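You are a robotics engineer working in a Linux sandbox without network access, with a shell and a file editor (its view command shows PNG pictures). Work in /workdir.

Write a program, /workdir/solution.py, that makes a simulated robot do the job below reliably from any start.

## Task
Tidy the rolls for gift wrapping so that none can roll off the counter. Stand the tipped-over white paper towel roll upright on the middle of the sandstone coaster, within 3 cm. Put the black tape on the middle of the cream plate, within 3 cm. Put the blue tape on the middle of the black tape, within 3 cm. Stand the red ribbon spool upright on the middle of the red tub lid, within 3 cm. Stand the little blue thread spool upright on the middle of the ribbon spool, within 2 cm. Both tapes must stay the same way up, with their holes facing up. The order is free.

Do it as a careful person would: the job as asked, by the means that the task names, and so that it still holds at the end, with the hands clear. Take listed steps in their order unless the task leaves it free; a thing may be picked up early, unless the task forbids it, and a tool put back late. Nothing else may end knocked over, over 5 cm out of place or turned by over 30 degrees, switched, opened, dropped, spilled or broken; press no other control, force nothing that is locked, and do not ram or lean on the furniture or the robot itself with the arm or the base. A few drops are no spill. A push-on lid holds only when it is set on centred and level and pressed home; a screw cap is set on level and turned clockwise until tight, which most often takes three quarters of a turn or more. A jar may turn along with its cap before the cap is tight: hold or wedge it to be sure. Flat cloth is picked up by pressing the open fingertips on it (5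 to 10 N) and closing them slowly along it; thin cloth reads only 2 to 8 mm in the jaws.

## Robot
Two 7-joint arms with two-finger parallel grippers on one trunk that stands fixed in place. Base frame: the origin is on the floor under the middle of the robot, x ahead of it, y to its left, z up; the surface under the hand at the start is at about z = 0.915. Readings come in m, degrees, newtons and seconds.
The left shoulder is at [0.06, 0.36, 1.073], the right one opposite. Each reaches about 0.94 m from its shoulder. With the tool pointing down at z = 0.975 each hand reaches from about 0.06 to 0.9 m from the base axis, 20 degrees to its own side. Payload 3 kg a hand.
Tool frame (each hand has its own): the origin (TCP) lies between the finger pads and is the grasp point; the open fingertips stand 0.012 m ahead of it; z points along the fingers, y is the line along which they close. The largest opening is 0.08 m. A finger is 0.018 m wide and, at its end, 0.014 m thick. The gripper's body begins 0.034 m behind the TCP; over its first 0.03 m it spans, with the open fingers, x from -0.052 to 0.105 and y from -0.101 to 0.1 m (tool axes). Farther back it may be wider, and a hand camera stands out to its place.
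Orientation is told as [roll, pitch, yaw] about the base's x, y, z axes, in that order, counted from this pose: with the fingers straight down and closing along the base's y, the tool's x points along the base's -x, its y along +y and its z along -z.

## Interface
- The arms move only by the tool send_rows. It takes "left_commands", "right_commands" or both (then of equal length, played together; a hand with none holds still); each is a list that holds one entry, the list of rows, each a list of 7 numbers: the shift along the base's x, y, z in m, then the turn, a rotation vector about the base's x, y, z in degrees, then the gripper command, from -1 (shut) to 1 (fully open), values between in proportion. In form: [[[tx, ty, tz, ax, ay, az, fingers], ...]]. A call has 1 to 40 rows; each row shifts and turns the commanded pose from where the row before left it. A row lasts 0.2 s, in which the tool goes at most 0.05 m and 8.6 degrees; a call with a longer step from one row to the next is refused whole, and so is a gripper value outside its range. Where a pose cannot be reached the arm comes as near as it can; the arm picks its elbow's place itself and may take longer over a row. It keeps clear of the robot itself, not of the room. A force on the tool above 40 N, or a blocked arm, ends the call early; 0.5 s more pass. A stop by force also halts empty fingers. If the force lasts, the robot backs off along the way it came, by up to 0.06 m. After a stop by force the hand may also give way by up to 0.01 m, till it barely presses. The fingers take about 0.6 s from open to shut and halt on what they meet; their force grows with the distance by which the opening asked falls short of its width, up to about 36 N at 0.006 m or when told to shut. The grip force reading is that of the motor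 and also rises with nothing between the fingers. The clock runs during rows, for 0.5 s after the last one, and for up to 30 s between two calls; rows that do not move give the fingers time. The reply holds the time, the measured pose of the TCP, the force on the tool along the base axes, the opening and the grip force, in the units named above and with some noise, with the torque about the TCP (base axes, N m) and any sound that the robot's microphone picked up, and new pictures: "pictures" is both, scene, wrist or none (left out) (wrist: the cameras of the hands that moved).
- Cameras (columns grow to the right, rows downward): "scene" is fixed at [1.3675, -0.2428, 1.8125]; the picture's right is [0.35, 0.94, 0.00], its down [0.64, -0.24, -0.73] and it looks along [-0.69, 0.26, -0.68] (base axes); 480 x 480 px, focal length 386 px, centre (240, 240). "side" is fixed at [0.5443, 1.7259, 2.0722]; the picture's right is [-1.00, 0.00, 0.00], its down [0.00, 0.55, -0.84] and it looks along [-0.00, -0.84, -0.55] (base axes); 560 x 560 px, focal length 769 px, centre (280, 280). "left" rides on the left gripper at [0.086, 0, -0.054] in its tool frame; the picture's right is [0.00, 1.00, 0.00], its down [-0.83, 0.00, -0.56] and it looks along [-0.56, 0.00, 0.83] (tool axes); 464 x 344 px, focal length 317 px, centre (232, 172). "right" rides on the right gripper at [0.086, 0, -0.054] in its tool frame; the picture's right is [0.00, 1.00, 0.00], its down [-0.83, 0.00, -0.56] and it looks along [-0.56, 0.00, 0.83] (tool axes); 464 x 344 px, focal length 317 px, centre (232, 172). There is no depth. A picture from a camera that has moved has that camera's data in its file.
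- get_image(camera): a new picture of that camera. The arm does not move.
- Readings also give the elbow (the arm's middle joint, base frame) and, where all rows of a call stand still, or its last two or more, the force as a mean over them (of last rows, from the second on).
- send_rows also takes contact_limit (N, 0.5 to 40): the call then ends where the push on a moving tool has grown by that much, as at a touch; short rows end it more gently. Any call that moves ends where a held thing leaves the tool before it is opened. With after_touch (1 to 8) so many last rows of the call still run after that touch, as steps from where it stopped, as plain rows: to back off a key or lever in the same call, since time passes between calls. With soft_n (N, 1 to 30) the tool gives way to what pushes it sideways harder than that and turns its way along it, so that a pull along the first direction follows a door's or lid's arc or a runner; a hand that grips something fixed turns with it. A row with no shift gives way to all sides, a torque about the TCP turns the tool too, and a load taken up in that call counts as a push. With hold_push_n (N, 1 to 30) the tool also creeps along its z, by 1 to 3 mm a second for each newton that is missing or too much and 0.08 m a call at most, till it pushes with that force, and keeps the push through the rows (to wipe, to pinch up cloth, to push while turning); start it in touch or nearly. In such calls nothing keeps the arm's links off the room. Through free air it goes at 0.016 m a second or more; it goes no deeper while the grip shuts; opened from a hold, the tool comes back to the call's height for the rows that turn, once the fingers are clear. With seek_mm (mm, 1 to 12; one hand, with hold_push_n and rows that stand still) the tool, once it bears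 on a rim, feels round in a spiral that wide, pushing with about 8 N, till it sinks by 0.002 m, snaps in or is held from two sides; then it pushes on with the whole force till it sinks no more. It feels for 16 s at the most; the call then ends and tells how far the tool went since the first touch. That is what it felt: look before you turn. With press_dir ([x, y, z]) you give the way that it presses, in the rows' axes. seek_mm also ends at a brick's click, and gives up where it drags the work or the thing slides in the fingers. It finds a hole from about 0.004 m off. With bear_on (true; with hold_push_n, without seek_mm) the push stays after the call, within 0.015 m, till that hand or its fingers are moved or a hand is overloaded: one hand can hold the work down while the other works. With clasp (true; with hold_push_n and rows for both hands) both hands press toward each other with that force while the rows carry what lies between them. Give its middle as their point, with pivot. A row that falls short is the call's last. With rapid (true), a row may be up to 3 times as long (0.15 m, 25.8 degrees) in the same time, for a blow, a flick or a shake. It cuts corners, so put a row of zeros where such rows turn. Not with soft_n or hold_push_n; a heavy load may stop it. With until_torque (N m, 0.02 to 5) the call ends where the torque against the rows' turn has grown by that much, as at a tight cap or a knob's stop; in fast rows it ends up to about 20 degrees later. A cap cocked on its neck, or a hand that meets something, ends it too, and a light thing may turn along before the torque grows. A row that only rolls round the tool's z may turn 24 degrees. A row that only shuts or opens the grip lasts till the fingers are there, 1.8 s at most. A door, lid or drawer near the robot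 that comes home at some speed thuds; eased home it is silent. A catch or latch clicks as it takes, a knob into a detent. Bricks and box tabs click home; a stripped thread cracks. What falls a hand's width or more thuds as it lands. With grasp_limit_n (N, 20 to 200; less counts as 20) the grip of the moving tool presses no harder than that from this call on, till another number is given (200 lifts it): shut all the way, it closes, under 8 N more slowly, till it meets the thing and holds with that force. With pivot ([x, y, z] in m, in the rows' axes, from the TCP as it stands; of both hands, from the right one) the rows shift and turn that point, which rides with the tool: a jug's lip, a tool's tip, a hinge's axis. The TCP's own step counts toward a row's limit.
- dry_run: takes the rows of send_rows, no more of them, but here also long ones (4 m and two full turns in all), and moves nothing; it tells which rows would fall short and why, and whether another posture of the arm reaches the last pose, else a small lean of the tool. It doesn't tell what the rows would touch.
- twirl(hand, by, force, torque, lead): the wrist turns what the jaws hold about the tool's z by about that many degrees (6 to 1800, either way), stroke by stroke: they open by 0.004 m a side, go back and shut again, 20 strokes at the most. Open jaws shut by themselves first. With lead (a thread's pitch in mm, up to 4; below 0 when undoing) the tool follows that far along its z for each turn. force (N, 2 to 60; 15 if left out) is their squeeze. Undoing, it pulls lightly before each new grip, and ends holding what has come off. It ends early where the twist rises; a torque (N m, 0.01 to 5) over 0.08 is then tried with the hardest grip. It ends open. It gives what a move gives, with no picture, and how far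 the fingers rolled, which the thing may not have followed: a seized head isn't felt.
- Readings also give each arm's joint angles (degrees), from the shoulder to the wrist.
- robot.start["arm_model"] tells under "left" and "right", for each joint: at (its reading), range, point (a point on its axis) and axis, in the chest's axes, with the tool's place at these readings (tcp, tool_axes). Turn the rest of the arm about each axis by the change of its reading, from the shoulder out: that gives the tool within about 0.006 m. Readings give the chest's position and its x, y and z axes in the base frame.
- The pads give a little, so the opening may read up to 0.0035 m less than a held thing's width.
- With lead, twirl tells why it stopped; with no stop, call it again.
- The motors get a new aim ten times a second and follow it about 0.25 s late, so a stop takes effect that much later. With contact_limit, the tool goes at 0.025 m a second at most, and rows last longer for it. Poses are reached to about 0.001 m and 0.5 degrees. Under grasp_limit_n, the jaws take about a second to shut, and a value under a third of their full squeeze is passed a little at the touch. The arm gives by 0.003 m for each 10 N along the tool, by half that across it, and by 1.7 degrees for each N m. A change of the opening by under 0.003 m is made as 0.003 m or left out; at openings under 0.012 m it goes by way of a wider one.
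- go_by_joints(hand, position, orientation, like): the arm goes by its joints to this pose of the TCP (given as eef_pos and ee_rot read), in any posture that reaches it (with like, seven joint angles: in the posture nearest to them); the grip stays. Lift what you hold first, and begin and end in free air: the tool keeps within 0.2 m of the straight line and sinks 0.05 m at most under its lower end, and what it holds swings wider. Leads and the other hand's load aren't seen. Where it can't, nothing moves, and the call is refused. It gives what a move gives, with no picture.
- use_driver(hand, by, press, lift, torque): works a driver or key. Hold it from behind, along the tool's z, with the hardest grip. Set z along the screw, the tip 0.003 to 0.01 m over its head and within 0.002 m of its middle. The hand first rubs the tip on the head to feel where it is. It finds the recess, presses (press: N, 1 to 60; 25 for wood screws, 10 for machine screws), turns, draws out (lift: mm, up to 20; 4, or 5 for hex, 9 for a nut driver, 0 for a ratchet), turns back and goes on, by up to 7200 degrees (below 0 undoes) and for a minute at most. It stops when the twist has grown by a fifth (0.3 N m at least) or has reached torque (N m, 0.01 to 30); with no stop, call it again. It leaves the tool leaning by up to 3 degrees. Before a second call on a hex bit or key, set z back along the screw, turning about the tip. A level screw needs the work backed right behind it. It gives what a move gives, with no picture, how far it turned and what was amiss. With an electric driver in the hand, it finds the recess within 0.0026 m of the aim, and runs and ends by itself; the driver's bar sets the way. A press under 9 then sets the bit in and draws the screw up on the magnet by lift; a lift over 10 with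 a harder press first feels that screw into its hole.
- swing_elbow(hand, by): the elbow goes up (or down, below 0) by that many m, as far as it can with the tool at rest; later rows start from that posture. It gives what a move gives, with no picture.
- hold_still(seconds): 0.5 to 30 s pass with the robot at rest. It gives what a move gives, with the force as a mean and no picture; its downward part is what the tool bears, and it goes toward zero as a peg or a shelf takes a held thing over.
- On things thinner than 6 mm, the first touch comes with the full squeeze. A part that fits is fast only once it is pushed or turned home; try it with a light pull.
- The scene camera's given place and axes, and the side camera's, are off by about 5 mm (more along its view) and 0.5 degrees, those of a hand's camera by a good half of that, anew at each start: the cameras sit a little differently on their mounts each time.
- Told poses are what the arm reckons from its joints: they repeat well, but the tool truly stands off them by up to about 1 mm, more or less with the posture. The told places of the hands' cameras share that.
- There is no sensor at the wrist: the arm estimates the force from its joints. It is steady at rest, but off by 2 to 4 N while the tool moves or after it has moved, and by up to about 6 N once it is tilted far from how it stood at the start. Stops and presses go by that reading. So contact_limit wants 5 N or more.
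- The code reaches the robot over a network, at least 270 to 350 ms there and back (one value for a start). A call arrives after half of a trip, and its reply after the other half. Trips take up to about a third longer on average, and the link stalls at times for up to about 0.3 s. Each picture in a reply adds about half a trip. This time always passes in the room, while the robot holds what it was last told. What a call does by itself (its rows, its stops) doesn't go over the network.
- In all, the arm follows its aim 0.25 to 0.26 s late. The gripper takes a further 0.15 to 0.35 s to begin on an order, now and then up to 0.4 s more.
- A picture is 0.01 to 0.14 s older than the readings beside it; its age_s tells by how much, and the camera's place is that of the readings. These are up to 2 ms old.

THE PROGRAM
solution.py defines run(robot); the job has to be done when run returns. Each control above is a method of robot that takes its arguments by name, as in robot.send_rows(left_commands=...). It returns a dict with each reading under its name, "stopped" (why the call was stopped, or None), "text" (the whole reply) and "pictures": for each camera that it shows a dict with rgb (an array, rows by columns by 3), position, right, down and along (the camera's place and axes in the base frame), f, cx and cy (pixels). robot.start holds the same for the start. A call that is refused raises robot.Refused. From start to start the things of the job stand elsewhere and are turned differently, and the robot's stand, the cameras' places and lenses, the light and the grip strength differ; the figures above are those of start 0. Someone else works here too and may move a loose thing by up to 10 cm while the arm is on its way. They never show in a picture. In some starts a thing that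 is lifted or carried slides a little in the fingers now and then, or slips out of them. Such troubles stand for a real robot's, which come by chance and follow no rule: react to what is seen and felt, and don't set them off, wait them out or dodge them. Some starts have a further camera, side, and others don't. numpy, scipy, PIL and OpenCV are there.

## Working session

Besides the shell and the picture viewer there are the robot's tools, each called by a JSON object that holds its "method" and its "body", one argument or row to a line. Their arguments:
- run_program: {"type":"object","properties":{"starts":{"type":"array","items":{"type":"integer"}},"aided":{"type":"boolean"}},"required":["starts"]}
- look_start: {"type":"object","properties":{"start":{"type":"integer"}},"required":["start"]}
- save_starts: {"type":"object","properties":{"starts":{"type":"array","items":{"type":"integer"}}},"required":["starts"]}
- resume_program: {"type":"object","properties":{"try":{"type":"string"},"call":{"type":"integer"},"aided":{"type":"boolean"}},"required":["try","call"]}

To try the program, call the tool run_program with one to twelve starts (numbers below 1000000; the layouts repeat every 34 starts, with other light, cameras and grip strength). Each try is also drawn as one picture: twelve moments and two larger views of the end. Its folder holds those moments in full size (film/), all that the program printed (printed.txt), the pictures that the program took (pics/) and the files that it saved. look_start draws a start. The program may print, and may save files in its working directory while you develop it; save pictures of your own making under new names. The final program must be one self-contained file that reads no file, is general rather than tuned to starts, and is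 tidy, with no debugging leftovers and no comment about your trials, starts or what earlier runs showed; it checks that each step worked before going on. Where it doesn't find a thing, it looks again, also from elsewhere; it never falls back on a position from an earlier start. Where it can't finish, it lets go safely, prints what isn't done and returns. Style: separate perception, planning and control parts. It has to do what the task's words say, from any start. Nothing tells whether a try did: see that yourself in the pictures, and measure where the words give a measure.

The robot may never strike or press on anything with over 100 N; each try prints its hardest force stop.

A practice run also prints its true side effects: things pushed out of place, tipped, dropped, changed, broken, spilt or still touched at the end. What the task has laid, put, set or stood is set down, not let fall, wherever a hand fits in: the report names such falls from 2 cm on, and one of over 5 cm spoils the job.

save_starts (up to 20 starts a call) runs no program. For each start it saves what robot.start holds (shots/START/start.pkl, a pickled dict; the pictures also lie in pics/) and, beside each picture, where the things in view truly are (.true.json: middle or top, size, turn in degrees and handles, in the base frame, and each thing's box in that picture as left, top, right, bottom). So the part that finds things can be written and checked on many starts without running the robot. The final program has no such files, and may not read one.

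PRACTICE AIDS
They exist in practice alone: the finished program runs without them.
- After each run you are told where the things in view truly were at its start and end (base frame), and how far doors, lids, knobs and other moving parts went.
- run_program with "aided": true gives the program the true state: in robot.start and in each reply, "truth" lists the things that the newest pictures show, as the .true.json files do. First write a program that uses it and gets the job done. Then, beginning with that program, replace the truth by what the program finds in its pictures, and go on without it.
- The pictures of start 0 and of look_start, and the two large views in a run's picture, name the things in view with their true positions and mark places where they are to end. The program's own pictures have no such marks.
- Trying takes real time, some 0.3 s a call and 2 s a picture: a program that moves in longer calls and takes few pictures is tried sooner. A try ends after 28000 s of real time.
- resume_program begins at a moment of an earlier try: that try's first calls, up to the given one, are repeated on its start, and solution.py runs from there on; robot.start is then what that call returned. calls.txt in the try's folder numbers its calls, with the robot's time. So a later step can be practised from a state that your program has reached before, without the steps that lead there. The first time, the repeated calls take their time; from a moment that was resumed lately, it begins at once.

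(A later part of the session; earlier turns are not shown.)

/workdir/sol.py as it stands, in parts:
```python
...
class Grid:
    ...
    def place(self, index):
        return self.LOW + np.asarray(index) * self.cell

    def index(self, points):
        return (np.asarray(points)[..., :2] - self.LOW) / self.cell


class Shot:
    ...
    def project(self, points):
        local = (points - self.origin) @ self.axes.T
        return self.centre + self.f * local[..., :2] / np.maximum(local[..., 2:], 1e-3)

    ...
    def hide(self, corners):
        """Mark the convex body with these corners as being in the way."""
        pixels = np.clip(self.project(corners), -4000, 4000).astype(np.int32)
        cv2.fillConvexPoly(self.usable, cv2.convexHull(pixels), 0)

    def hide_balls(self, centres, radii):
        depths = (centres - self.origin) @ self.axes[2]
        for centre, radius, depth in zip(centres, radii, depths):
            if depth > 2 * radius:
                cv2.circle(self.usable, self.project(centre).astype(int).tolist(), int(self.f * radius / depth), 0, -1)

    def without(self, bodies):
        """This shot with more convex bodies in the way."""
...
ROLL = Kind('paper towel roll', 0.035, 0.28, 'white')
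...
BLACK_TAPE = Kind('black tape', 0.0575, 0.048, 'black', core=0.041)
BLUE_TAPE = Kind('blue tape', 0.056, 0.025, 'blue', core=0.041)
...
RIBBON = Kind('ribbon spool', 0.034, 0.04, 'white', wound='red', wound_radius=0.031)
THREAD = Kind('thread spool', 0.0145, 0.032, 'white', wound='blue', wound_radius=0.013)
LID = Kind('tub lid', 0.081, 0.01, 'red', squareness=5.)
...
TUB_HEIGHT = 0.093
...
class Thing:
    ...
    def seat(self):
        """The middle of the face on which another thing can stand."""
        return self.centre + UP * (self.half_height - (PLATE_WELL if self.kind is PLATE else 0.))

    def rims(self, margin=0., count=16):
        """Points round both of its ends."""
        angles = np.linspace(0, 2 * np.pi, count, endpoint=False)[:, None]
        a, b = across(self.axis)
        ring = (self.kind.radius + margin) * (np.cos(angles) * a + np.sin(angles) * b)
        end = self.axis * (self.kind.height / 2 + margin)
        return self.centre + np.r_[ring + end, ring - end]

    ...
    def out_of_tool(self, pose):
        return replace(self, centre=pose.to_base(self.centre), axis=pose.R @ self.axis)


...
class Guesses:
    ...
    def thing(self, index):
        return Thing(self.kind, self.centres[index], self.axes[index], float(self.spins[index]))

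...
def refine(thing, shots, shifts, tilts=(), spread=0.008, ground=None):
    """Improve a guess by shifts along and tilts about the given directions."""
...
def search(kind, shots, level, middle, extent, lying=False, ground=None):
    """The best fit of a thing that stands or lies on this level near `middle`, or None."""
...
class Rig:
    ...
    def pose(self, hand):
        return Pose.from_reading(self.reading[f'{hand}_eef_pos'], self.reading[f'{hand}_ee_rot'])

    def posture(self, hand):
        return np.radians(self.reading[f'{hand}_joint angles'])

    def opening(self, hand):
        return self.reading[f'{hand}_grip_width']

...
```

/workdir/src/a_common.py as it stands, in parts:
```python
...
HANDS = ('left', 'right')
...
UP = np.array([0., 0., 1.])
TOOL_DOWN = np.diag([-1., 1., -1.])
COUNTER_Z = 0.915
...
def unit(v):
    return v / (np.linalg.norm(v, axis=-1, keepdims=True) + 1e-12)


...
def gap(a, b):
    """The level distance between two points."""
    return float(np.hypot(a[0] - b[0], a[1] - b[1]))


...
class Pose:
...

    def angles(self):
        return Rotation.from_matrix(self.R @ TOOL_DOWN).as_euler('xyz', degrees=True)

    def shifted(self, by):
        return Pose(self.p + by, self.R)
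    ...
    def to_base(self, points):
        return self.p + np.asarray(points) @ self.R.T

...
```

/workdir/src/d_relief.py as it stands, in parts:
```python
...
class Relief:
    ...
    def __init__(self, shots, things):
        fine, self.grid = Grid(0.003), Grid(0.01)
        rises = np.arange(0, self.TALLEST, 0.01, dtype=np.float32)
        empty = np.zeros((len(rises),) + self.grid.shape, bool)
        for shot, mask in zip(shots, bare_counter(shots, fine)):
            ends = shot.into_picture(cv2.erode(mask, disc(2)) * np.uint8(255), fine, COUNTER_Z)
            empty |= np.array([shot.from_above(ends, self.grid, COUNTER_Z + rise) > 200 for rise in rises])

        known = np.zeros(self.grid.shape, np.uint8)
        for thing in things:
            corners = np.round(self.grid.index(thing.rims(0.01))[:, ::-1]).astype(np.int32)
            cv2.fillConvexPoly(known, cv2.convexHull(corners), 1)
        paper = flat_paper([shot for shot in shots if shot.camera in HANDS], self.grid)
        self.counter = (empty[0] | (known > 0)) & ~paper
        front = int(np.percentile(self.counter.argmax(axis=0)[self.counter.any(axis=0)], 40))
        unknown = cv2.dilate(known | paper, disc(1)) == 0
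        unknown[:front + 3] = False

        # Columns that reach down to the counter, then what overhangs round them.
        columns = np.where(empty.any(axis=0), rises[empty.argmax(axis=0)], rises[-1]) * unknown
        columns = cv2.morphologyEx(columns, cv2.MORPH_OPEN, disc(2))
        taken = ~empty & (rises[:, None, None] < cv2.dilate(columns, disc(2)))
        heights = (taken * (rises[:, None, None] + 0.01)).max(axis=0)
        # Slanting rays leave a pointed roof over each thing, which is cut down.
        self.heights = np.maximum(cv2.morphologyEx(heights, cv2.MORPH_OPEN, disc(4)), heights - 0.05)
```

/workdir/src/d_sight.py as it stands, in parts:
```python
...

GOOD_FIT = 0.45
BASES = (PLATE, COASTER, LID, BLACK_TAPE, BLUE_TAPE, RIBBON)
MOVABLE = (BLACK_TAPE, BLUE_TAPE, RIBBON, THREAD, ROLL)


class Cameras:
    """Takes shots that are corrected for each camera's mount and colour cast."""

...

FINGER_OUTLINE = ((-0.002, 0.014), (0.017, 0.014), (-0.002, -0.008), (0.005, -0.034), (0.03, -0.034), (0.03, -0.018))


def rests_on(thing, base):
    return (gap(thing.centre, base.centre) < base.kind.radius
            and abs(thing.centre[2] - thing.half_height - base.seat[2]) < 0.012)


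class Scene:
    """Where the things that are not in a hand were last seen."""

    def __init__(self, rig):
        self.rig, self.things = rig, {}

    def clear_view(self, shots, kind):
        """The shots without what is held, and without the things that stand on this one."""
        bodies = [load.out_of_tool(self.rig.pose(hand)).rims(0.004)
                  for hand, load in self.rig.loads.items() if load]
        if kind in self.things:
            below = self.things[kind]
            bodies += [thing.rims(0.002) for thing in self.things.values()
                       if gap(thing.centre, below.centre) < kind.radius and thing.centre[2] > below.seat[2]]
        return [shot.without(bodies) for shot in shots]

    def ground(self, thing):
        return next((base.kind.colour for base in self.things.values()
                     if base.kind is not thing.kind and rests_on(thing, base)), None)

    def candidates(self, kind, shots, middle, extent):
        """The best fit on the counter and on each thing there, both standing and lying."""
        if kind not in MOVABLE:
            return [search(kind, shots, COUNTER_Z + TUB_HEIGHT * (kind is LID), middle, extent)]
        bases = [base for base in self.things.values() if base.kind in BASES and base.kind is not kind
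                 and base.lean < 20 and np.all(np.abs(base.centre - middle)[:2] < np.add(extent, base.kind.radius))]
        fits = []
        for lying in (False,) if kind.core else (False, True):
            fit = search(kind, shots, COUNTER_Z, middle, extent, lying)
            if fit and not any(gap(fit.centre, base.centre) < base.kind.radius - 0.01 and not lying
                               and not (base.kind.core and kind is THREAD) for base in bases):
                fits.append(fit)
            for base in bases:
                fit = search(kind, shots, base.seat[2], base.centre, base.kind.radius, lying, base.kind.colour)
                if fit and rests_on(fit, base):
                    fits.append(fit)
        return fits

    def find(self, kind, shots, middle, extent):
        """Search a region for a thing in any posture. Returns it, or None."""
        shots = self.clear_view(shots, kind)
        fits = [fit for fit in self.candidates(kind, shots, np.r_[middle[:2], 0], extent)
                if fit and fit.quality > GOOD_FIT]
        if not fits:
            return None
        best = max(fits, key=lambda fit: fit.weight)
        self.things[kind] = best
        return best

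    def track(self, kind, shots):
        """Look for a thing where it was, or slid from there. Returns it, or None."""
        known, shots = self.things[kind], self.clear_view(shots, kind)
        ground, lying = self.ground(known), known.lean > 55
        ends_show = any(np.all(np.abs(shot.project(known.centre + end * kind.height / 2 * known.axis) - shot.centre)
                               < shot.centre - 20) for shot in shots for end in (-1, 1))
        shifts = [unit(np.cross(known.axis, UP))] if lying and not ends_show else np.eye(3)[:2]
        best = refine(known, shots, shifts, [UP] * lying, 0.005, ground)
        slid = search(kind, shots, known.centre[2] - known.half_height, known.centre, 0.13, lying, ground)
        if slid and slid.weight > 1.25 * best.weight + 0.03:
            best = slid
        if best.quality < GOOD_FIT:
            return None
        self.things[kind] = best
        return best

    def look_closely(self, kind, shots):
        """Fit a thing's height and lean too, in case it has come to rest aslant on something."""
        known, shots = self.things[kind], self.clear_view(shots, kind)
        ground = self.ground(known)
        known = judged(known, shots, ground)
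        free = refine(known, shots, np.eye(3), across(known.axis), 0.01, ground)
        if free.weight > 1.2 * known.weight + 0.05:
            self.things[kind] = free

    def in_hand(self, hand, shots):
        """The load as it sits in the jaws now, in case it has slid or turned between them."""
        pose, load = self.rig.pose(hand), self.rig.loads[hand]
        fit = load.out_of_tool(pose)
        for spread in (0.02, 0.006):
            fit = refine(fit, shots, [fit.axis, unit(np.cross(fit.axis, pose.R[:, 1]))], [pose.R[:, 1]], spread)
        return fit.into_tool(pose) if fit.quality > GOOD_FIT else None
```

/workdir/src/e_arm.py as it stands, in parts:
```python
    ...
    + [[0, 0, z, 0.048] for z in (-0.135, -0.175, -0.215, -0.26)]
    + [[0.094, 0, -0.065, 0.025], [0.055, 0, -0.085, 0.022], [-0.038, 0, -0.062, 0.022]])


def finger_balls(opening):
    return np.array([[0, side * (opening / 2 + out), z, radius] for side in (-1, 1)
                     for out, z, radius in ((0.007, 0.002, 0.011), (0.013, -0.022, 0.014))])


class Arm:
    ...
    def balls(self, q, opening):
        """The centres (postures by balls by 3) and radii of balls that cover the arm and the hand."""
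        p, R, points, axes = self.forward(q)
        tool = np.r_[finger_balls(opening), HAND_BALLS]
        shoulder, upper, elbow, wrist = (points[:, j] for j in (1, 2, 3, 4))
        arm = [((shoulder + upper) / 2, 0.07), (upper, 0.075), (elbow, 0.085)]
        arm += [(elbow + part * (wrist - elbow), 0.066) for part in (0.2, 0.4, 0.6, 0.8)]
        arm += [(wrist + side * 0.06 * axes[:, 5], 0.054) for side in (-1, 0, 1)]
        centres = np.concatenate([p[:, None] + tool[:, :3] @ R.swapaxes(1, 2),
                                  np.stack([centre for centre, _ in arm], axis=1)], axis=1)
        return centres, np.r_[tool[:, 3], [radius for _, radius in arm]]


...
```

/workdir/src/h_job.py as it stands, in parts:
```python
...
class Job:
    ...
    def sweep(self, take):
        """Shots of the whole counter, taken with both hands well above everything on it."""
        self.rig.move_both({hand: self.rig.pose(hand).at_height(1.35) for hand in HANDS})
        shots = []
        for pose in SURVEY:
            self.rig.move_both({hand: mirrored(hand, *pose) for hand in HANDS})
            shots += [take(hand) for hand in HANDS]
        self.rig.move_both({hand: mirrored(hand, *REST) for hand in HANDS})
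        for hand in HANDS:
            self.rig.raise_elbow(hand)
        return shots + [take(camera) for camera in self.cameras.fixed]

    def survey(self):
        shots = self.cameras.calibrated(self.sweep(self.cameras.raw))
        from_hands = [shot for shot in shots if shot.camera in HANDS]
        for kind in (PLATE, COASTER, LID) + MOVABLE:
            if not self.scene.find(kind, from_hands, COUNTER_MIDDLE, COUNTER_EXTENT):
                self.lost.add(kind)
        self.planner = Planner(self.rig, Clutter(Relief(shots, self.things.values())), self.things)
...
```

View /tmp/a.png

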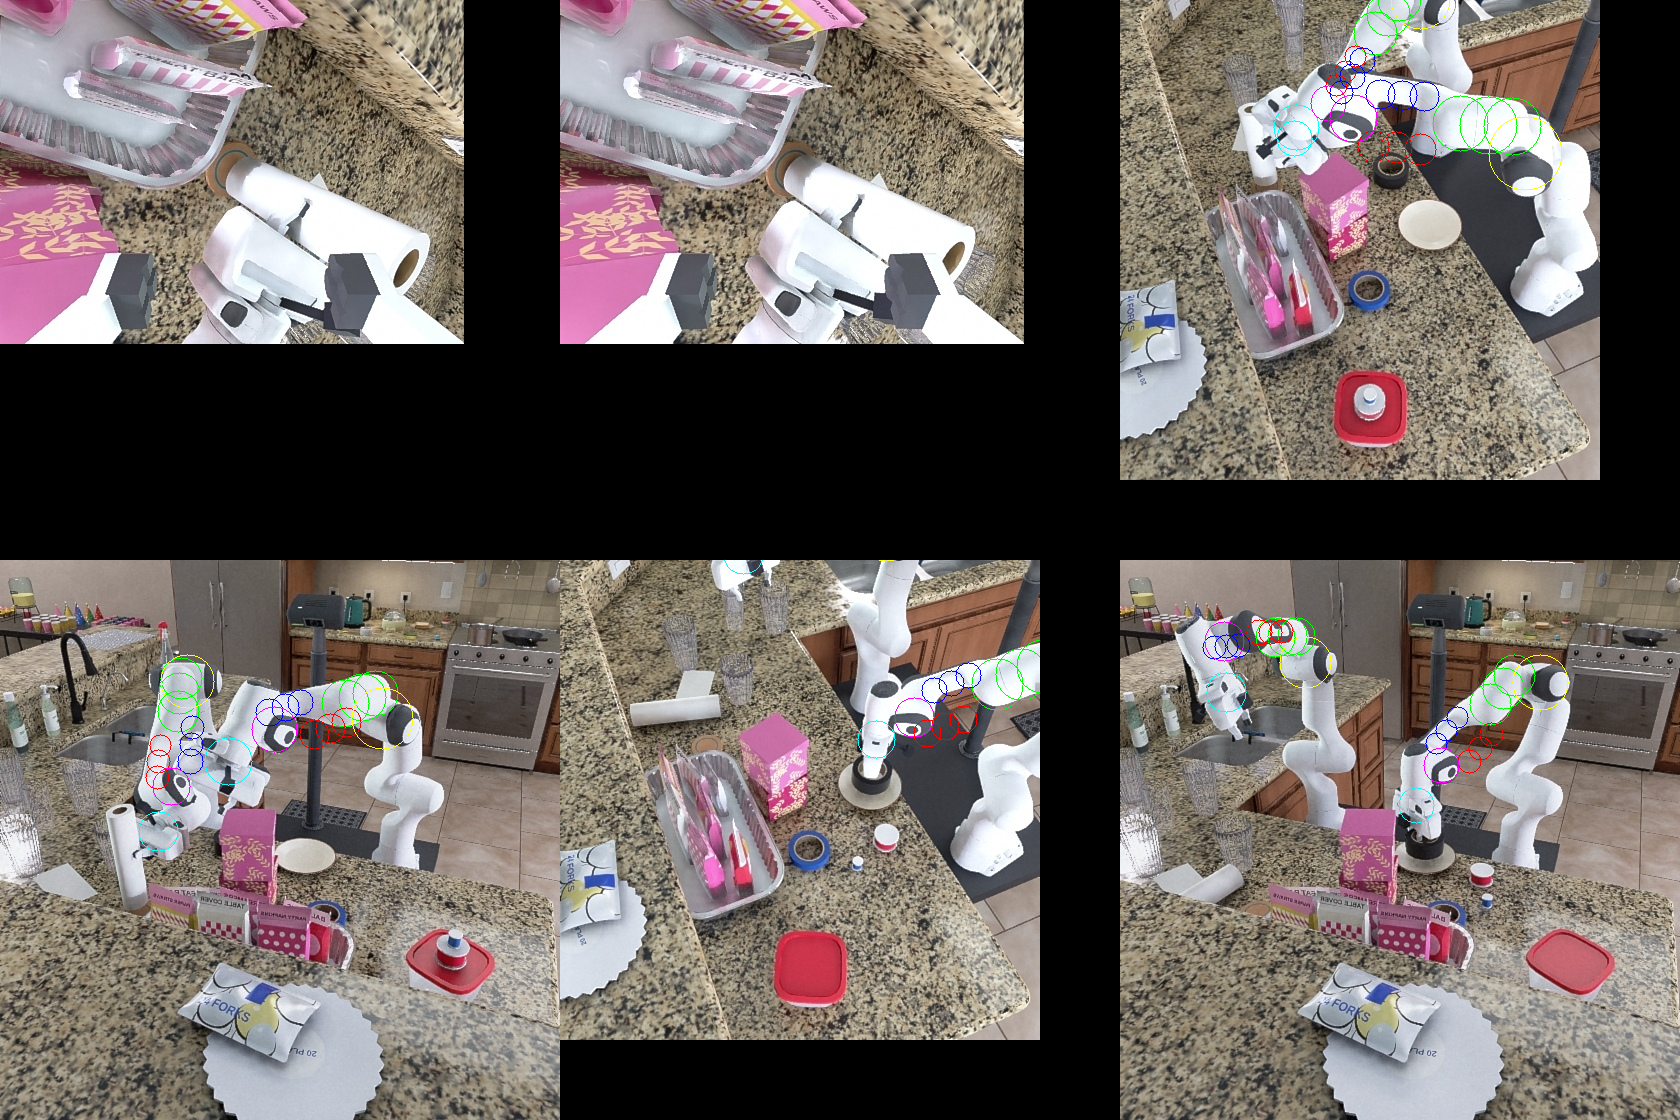

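```bash
cd /workdir && python - <<'EOF'
import re
def sub(f,a,b,n=1):
    s=open(f).read(); assert s.count(a)>=1,(f,a); open(f,'w').write(s.replace(a,b) if n==0 else s.replace(a,b,n))
sub('src/a_common.py','''    def angles(self):
        return Rotation.from_matrix(self.R @ TOOL_DOWN).as_euler('xyz', degrees=True)

''','')
# arm model
sub('src/e_arm.py','''        arm = [((shoulder + upper) / 2, 0.07), (upper, 0.075), (elbow, 0.085)]
        arm += [(elbow + part * (wrist - elbow), 0.066) for part in (0.2, 0.4, 0.6, 0.8)]
        arm += [(wrist + side * 0.06 * axes[:, 5], 0.054) for side in (-1, 0, 1)]
''','''        arm = [((shoulder + upper) / 2, 0.07), (upper, 0.07)]
        arm += [(elbow + side * axes[:, 3], 0.064) for side in (-0.05, 0.05)]
        arm += [(wrist - back * axes[:, 4] + side * axes[:, 5], radius) for back, side, radius in FOREARM_BALLS]
''')
sub('src/e_arm.py','''def finger_balls(''','''# Balls (back from the wrist, sideways along its axis, radius) that cover the forearm.
FOREARM_BALLS = ((0, 0.015, 0.056), (0, -0.075, 0.056), (0.07, -0.085, 0.04), (0.12, -0.075, 0.04),
                 (0.17, -0.045, 0.052), (0.23, 0, 0.063), (0.29, 0, 0.063), (0.34, 0, 0.063))


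def finger_balls(''')
sub('src/e_arm.py','''[-0.038, 0, -0.062, 0.022]])


# Balls (back''','''[-0.038, 0, -0.062, 0.022]])
# Balls (back''')
# relief
sub('src/d_relief.py','''        unknown = cv2.dilate''','''        self.front = self.grid.place((front, 0))[0]
        unknown = cv2.dilate''')
# sight
s=open('src/d_sight.py').read()
s=s.replace('''FINGER_OUTLINE = ((-0.002, 0.014), (0.017, 0.014), (-0.002, -0.008), (0.005, -0.034), (0.03, -0.034), (0.03, -0.018))


''','')
s=s.replace('''GOOD_FIT = 0.45
''','''GOOD_FIT = 0.45    # the quality that a thing needs to count as found
FAIR_FIT = 0.3     # and to count as still being where it was
''')
s=s.replace('''MOVABLE = (BLACK_TAPE, BLUE_TAPE, RIBBON, THREAD, ROLL)
''','''MOVABLE = (BLACK_TAPE, BLUE_TAPE, RIBBON, THREAD, ROLL)
# A finger from the side: (outward from its pad, along the tool).
FINGER_OUTLINE = ((-0.002, 0.014), (0.017, 0.014), (-0.002, -0.008), (0.005, -0.034),
                  (0.03, -0.034), (0.03, -0.018))
''')
s=s.replace('''        for hand in HANDS:
            if hand != camera:
                shot.hide_balls(*self.rig.balls(hand))
                continue
            for side in (-1, 1):
                shot.hide(self.rig.pose(hand).to_base(
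                    [[x, side * (self.rig.opening(hand) / 2 + y), z] for x in (-0.012, 0.012) for y, z in FINGER_OUTLINE]))
        return shot
''','''        for hand in HANDS:
            if hand != camera:
                shot.hide_balls(*self.rig.balls(hand))
                continue
            pad = self.rig.opening(hand) / 2
            finger = np.array([[x, pad + y, z] for x in (-0.012, 0.012) for y, z in FINGER_OUTLINE])
            for side in (-1, 1):
                shot.hide(self.rig.pose(hand).to_base(finger * [1, side, 1]))
        return shot
''')
a=s.index('class Scene:')
s=s[:a]+'''class Scene:
    """Where the things that are not in a hand were last seen, and which of them are in doubt."""

    def __init__(self, rig):
        self.rig, self.things, self.lost = rig, {}, set()

    def pile_on(self, base):
        """The things that rest on this one, or on those."""
        first = [thing for thing in self.things.values() if rests_on(thing, base)]
        return first + [thing for lower in first for thing in self.pile_on(lower)]

    def base_of(self, thing):
        return next((base for base in self.things.values() if rests_on(thing, base)), None)

    def note(self, thing):
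        """Keep a sighting. What stood on the thing has moved with it; what was under it may have."""
        before = self.things.get(thing.kind)
        if before and gap(before.centre, thing.centre) > 0.015:
            for upper in self.pile_on(before):
                self.things[upper.kind] = replace(upper, centre=upper.centre + thing.centre - before.centre)
            if self.base_of(before):
                self.lost.add(self.base_of(before).kind)
        self.things[thing.kind] = thing
        self.lost.discard(thing.kind)
        return thing

    def clear_view(self, shots, kind):
        """The shots without what is held, and without the things that stand on this one."""
        bodies = [load.out_of_tool(self.rig.pose(hand)).rims(0.004)
                  for hand, load in self.rig.loads.items() if load]
        if kind in self.things:
            bodies += [thing.rims(0.002) for thing in self.pile_on(self.things[kind])]
        return [shot.without(bodies) for shot in shots]

    def ground(self, thing):
        base = self.base_of(thing)
        return base.kind.colour if base else None

    def candidates(self, kind, shots, middle, extent):
        """The best fit on the counter and on each thing there, both standing and lying."""
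        if kind not in MOVABLE:
            return [search(kind, shots, COUNTER_Z + TUB_HEIGHT * (kind is LID), middle, extent)]
        above = [thing.kind for thing in self.pile_on(self.things[kind])] if kind in self.things else []
        bases = [base for base in self.things.values()
                 if base.kind in BASES and base.kind not in above + [kind] and base.lean < 20
                 and np.all(np.abs(base.centre - middle)[:2] < np.add(extent, base.kind.radius))]
        solid = [base for base in bases if base.kind.core < kind.radius]
        fits = []
        for lying in (False,) if kind.core else (False, True):
            fit = search(kind, shots, COUNTER_Z, middle, extent, lying)
            if fit and all(gap(fit.centre, base.centre) > base.kind.radius - 0.01 for base in solid):
                fits.append(fit)
            for base in bases:
                fit = search(kind, shots, base.seat[2], base.centre, base.kind.radius, lying, base.kind.colour)
                if fit and rests_on(fit, base):
                    fits.append(fit)
        return fits

    def find(self, kind, shots, middle, extent):
        """Search a region for a thing in any posture. Returns it, or None."""
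        shots = self.clear_view(shots, kind)
        fits = [fit for fit in self.candidates(kind, shots, np.r_[middle[:2], 0], extent)
                if fit and fit.quality > GOOD_FIT]
        if not fits:
            self.lost.add(kind)
            return None
        return self.note(max(fits, key=lambda fit: fit.weight))

    def track(self, kind, shots):
        """Look for a thing where it was, or slid from there. Returns it, or None."""
        known, shots = self.things[kind], self.clear_view(shots, kind)
        ground, lying = self.ground(known), known.lean > 55
        ends = [known.centre + end * kind.height / 2 * known.axis for end in (-1, 1)]
        ends_show = any(np.all(np.abs(shot.project(end) - shot.centre) < shot.centre - 20)
                        for shot in shots for end in ends)
        shifts = [unit(np.cross(known.axis, UP))] if lying and not ends_show else np.eye(3)[:2]
        near = refine(known, shots, shifts, [UP] * lying, 0.005, ground)
        slid = search(kind, shots, known.centre[2] - known.half_height, known.centre, 0.13, lying, ground)
        if slid and slid.quality > GOOD_FIT and slid.weight > 1.25 * near.weight + 0.03:
            return self.note(slid)
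        if near.quality > FAIR_FIT:
            return self.note(near)
        self.lost.add(kind)
        return None

'''+s[s.index('    def look_closely'):]
s=s.replace('''    return (gap(thing.centre, base.centre) < base.kind.radius
            and abs(''','''    return (thing.kind in MOVABLE and thing.kind is not base.kind and thing.centre[2] > base.centre[2]
            and gap(thing.centre, base.centre) < base.kind.radius
            and abs(''')
open('src/d_sight.py','w').write(s)
EOF
grep -n "lost" src/h_job.py
```

```text
39:        self.lost = set()
60:                self.lost.add(kind)
95:                self.lost.add(kind)
134:            self.lost.add(kind)
229:        self.lost.add(held.kind)
235:        return bool(thing and base and not self.lost & {step.kind, step.base} and thing.lean < 10
256:            if kind in self.lost:
258:                self.lost.discard(kind)
298:                    self.lost.add(kind)
```

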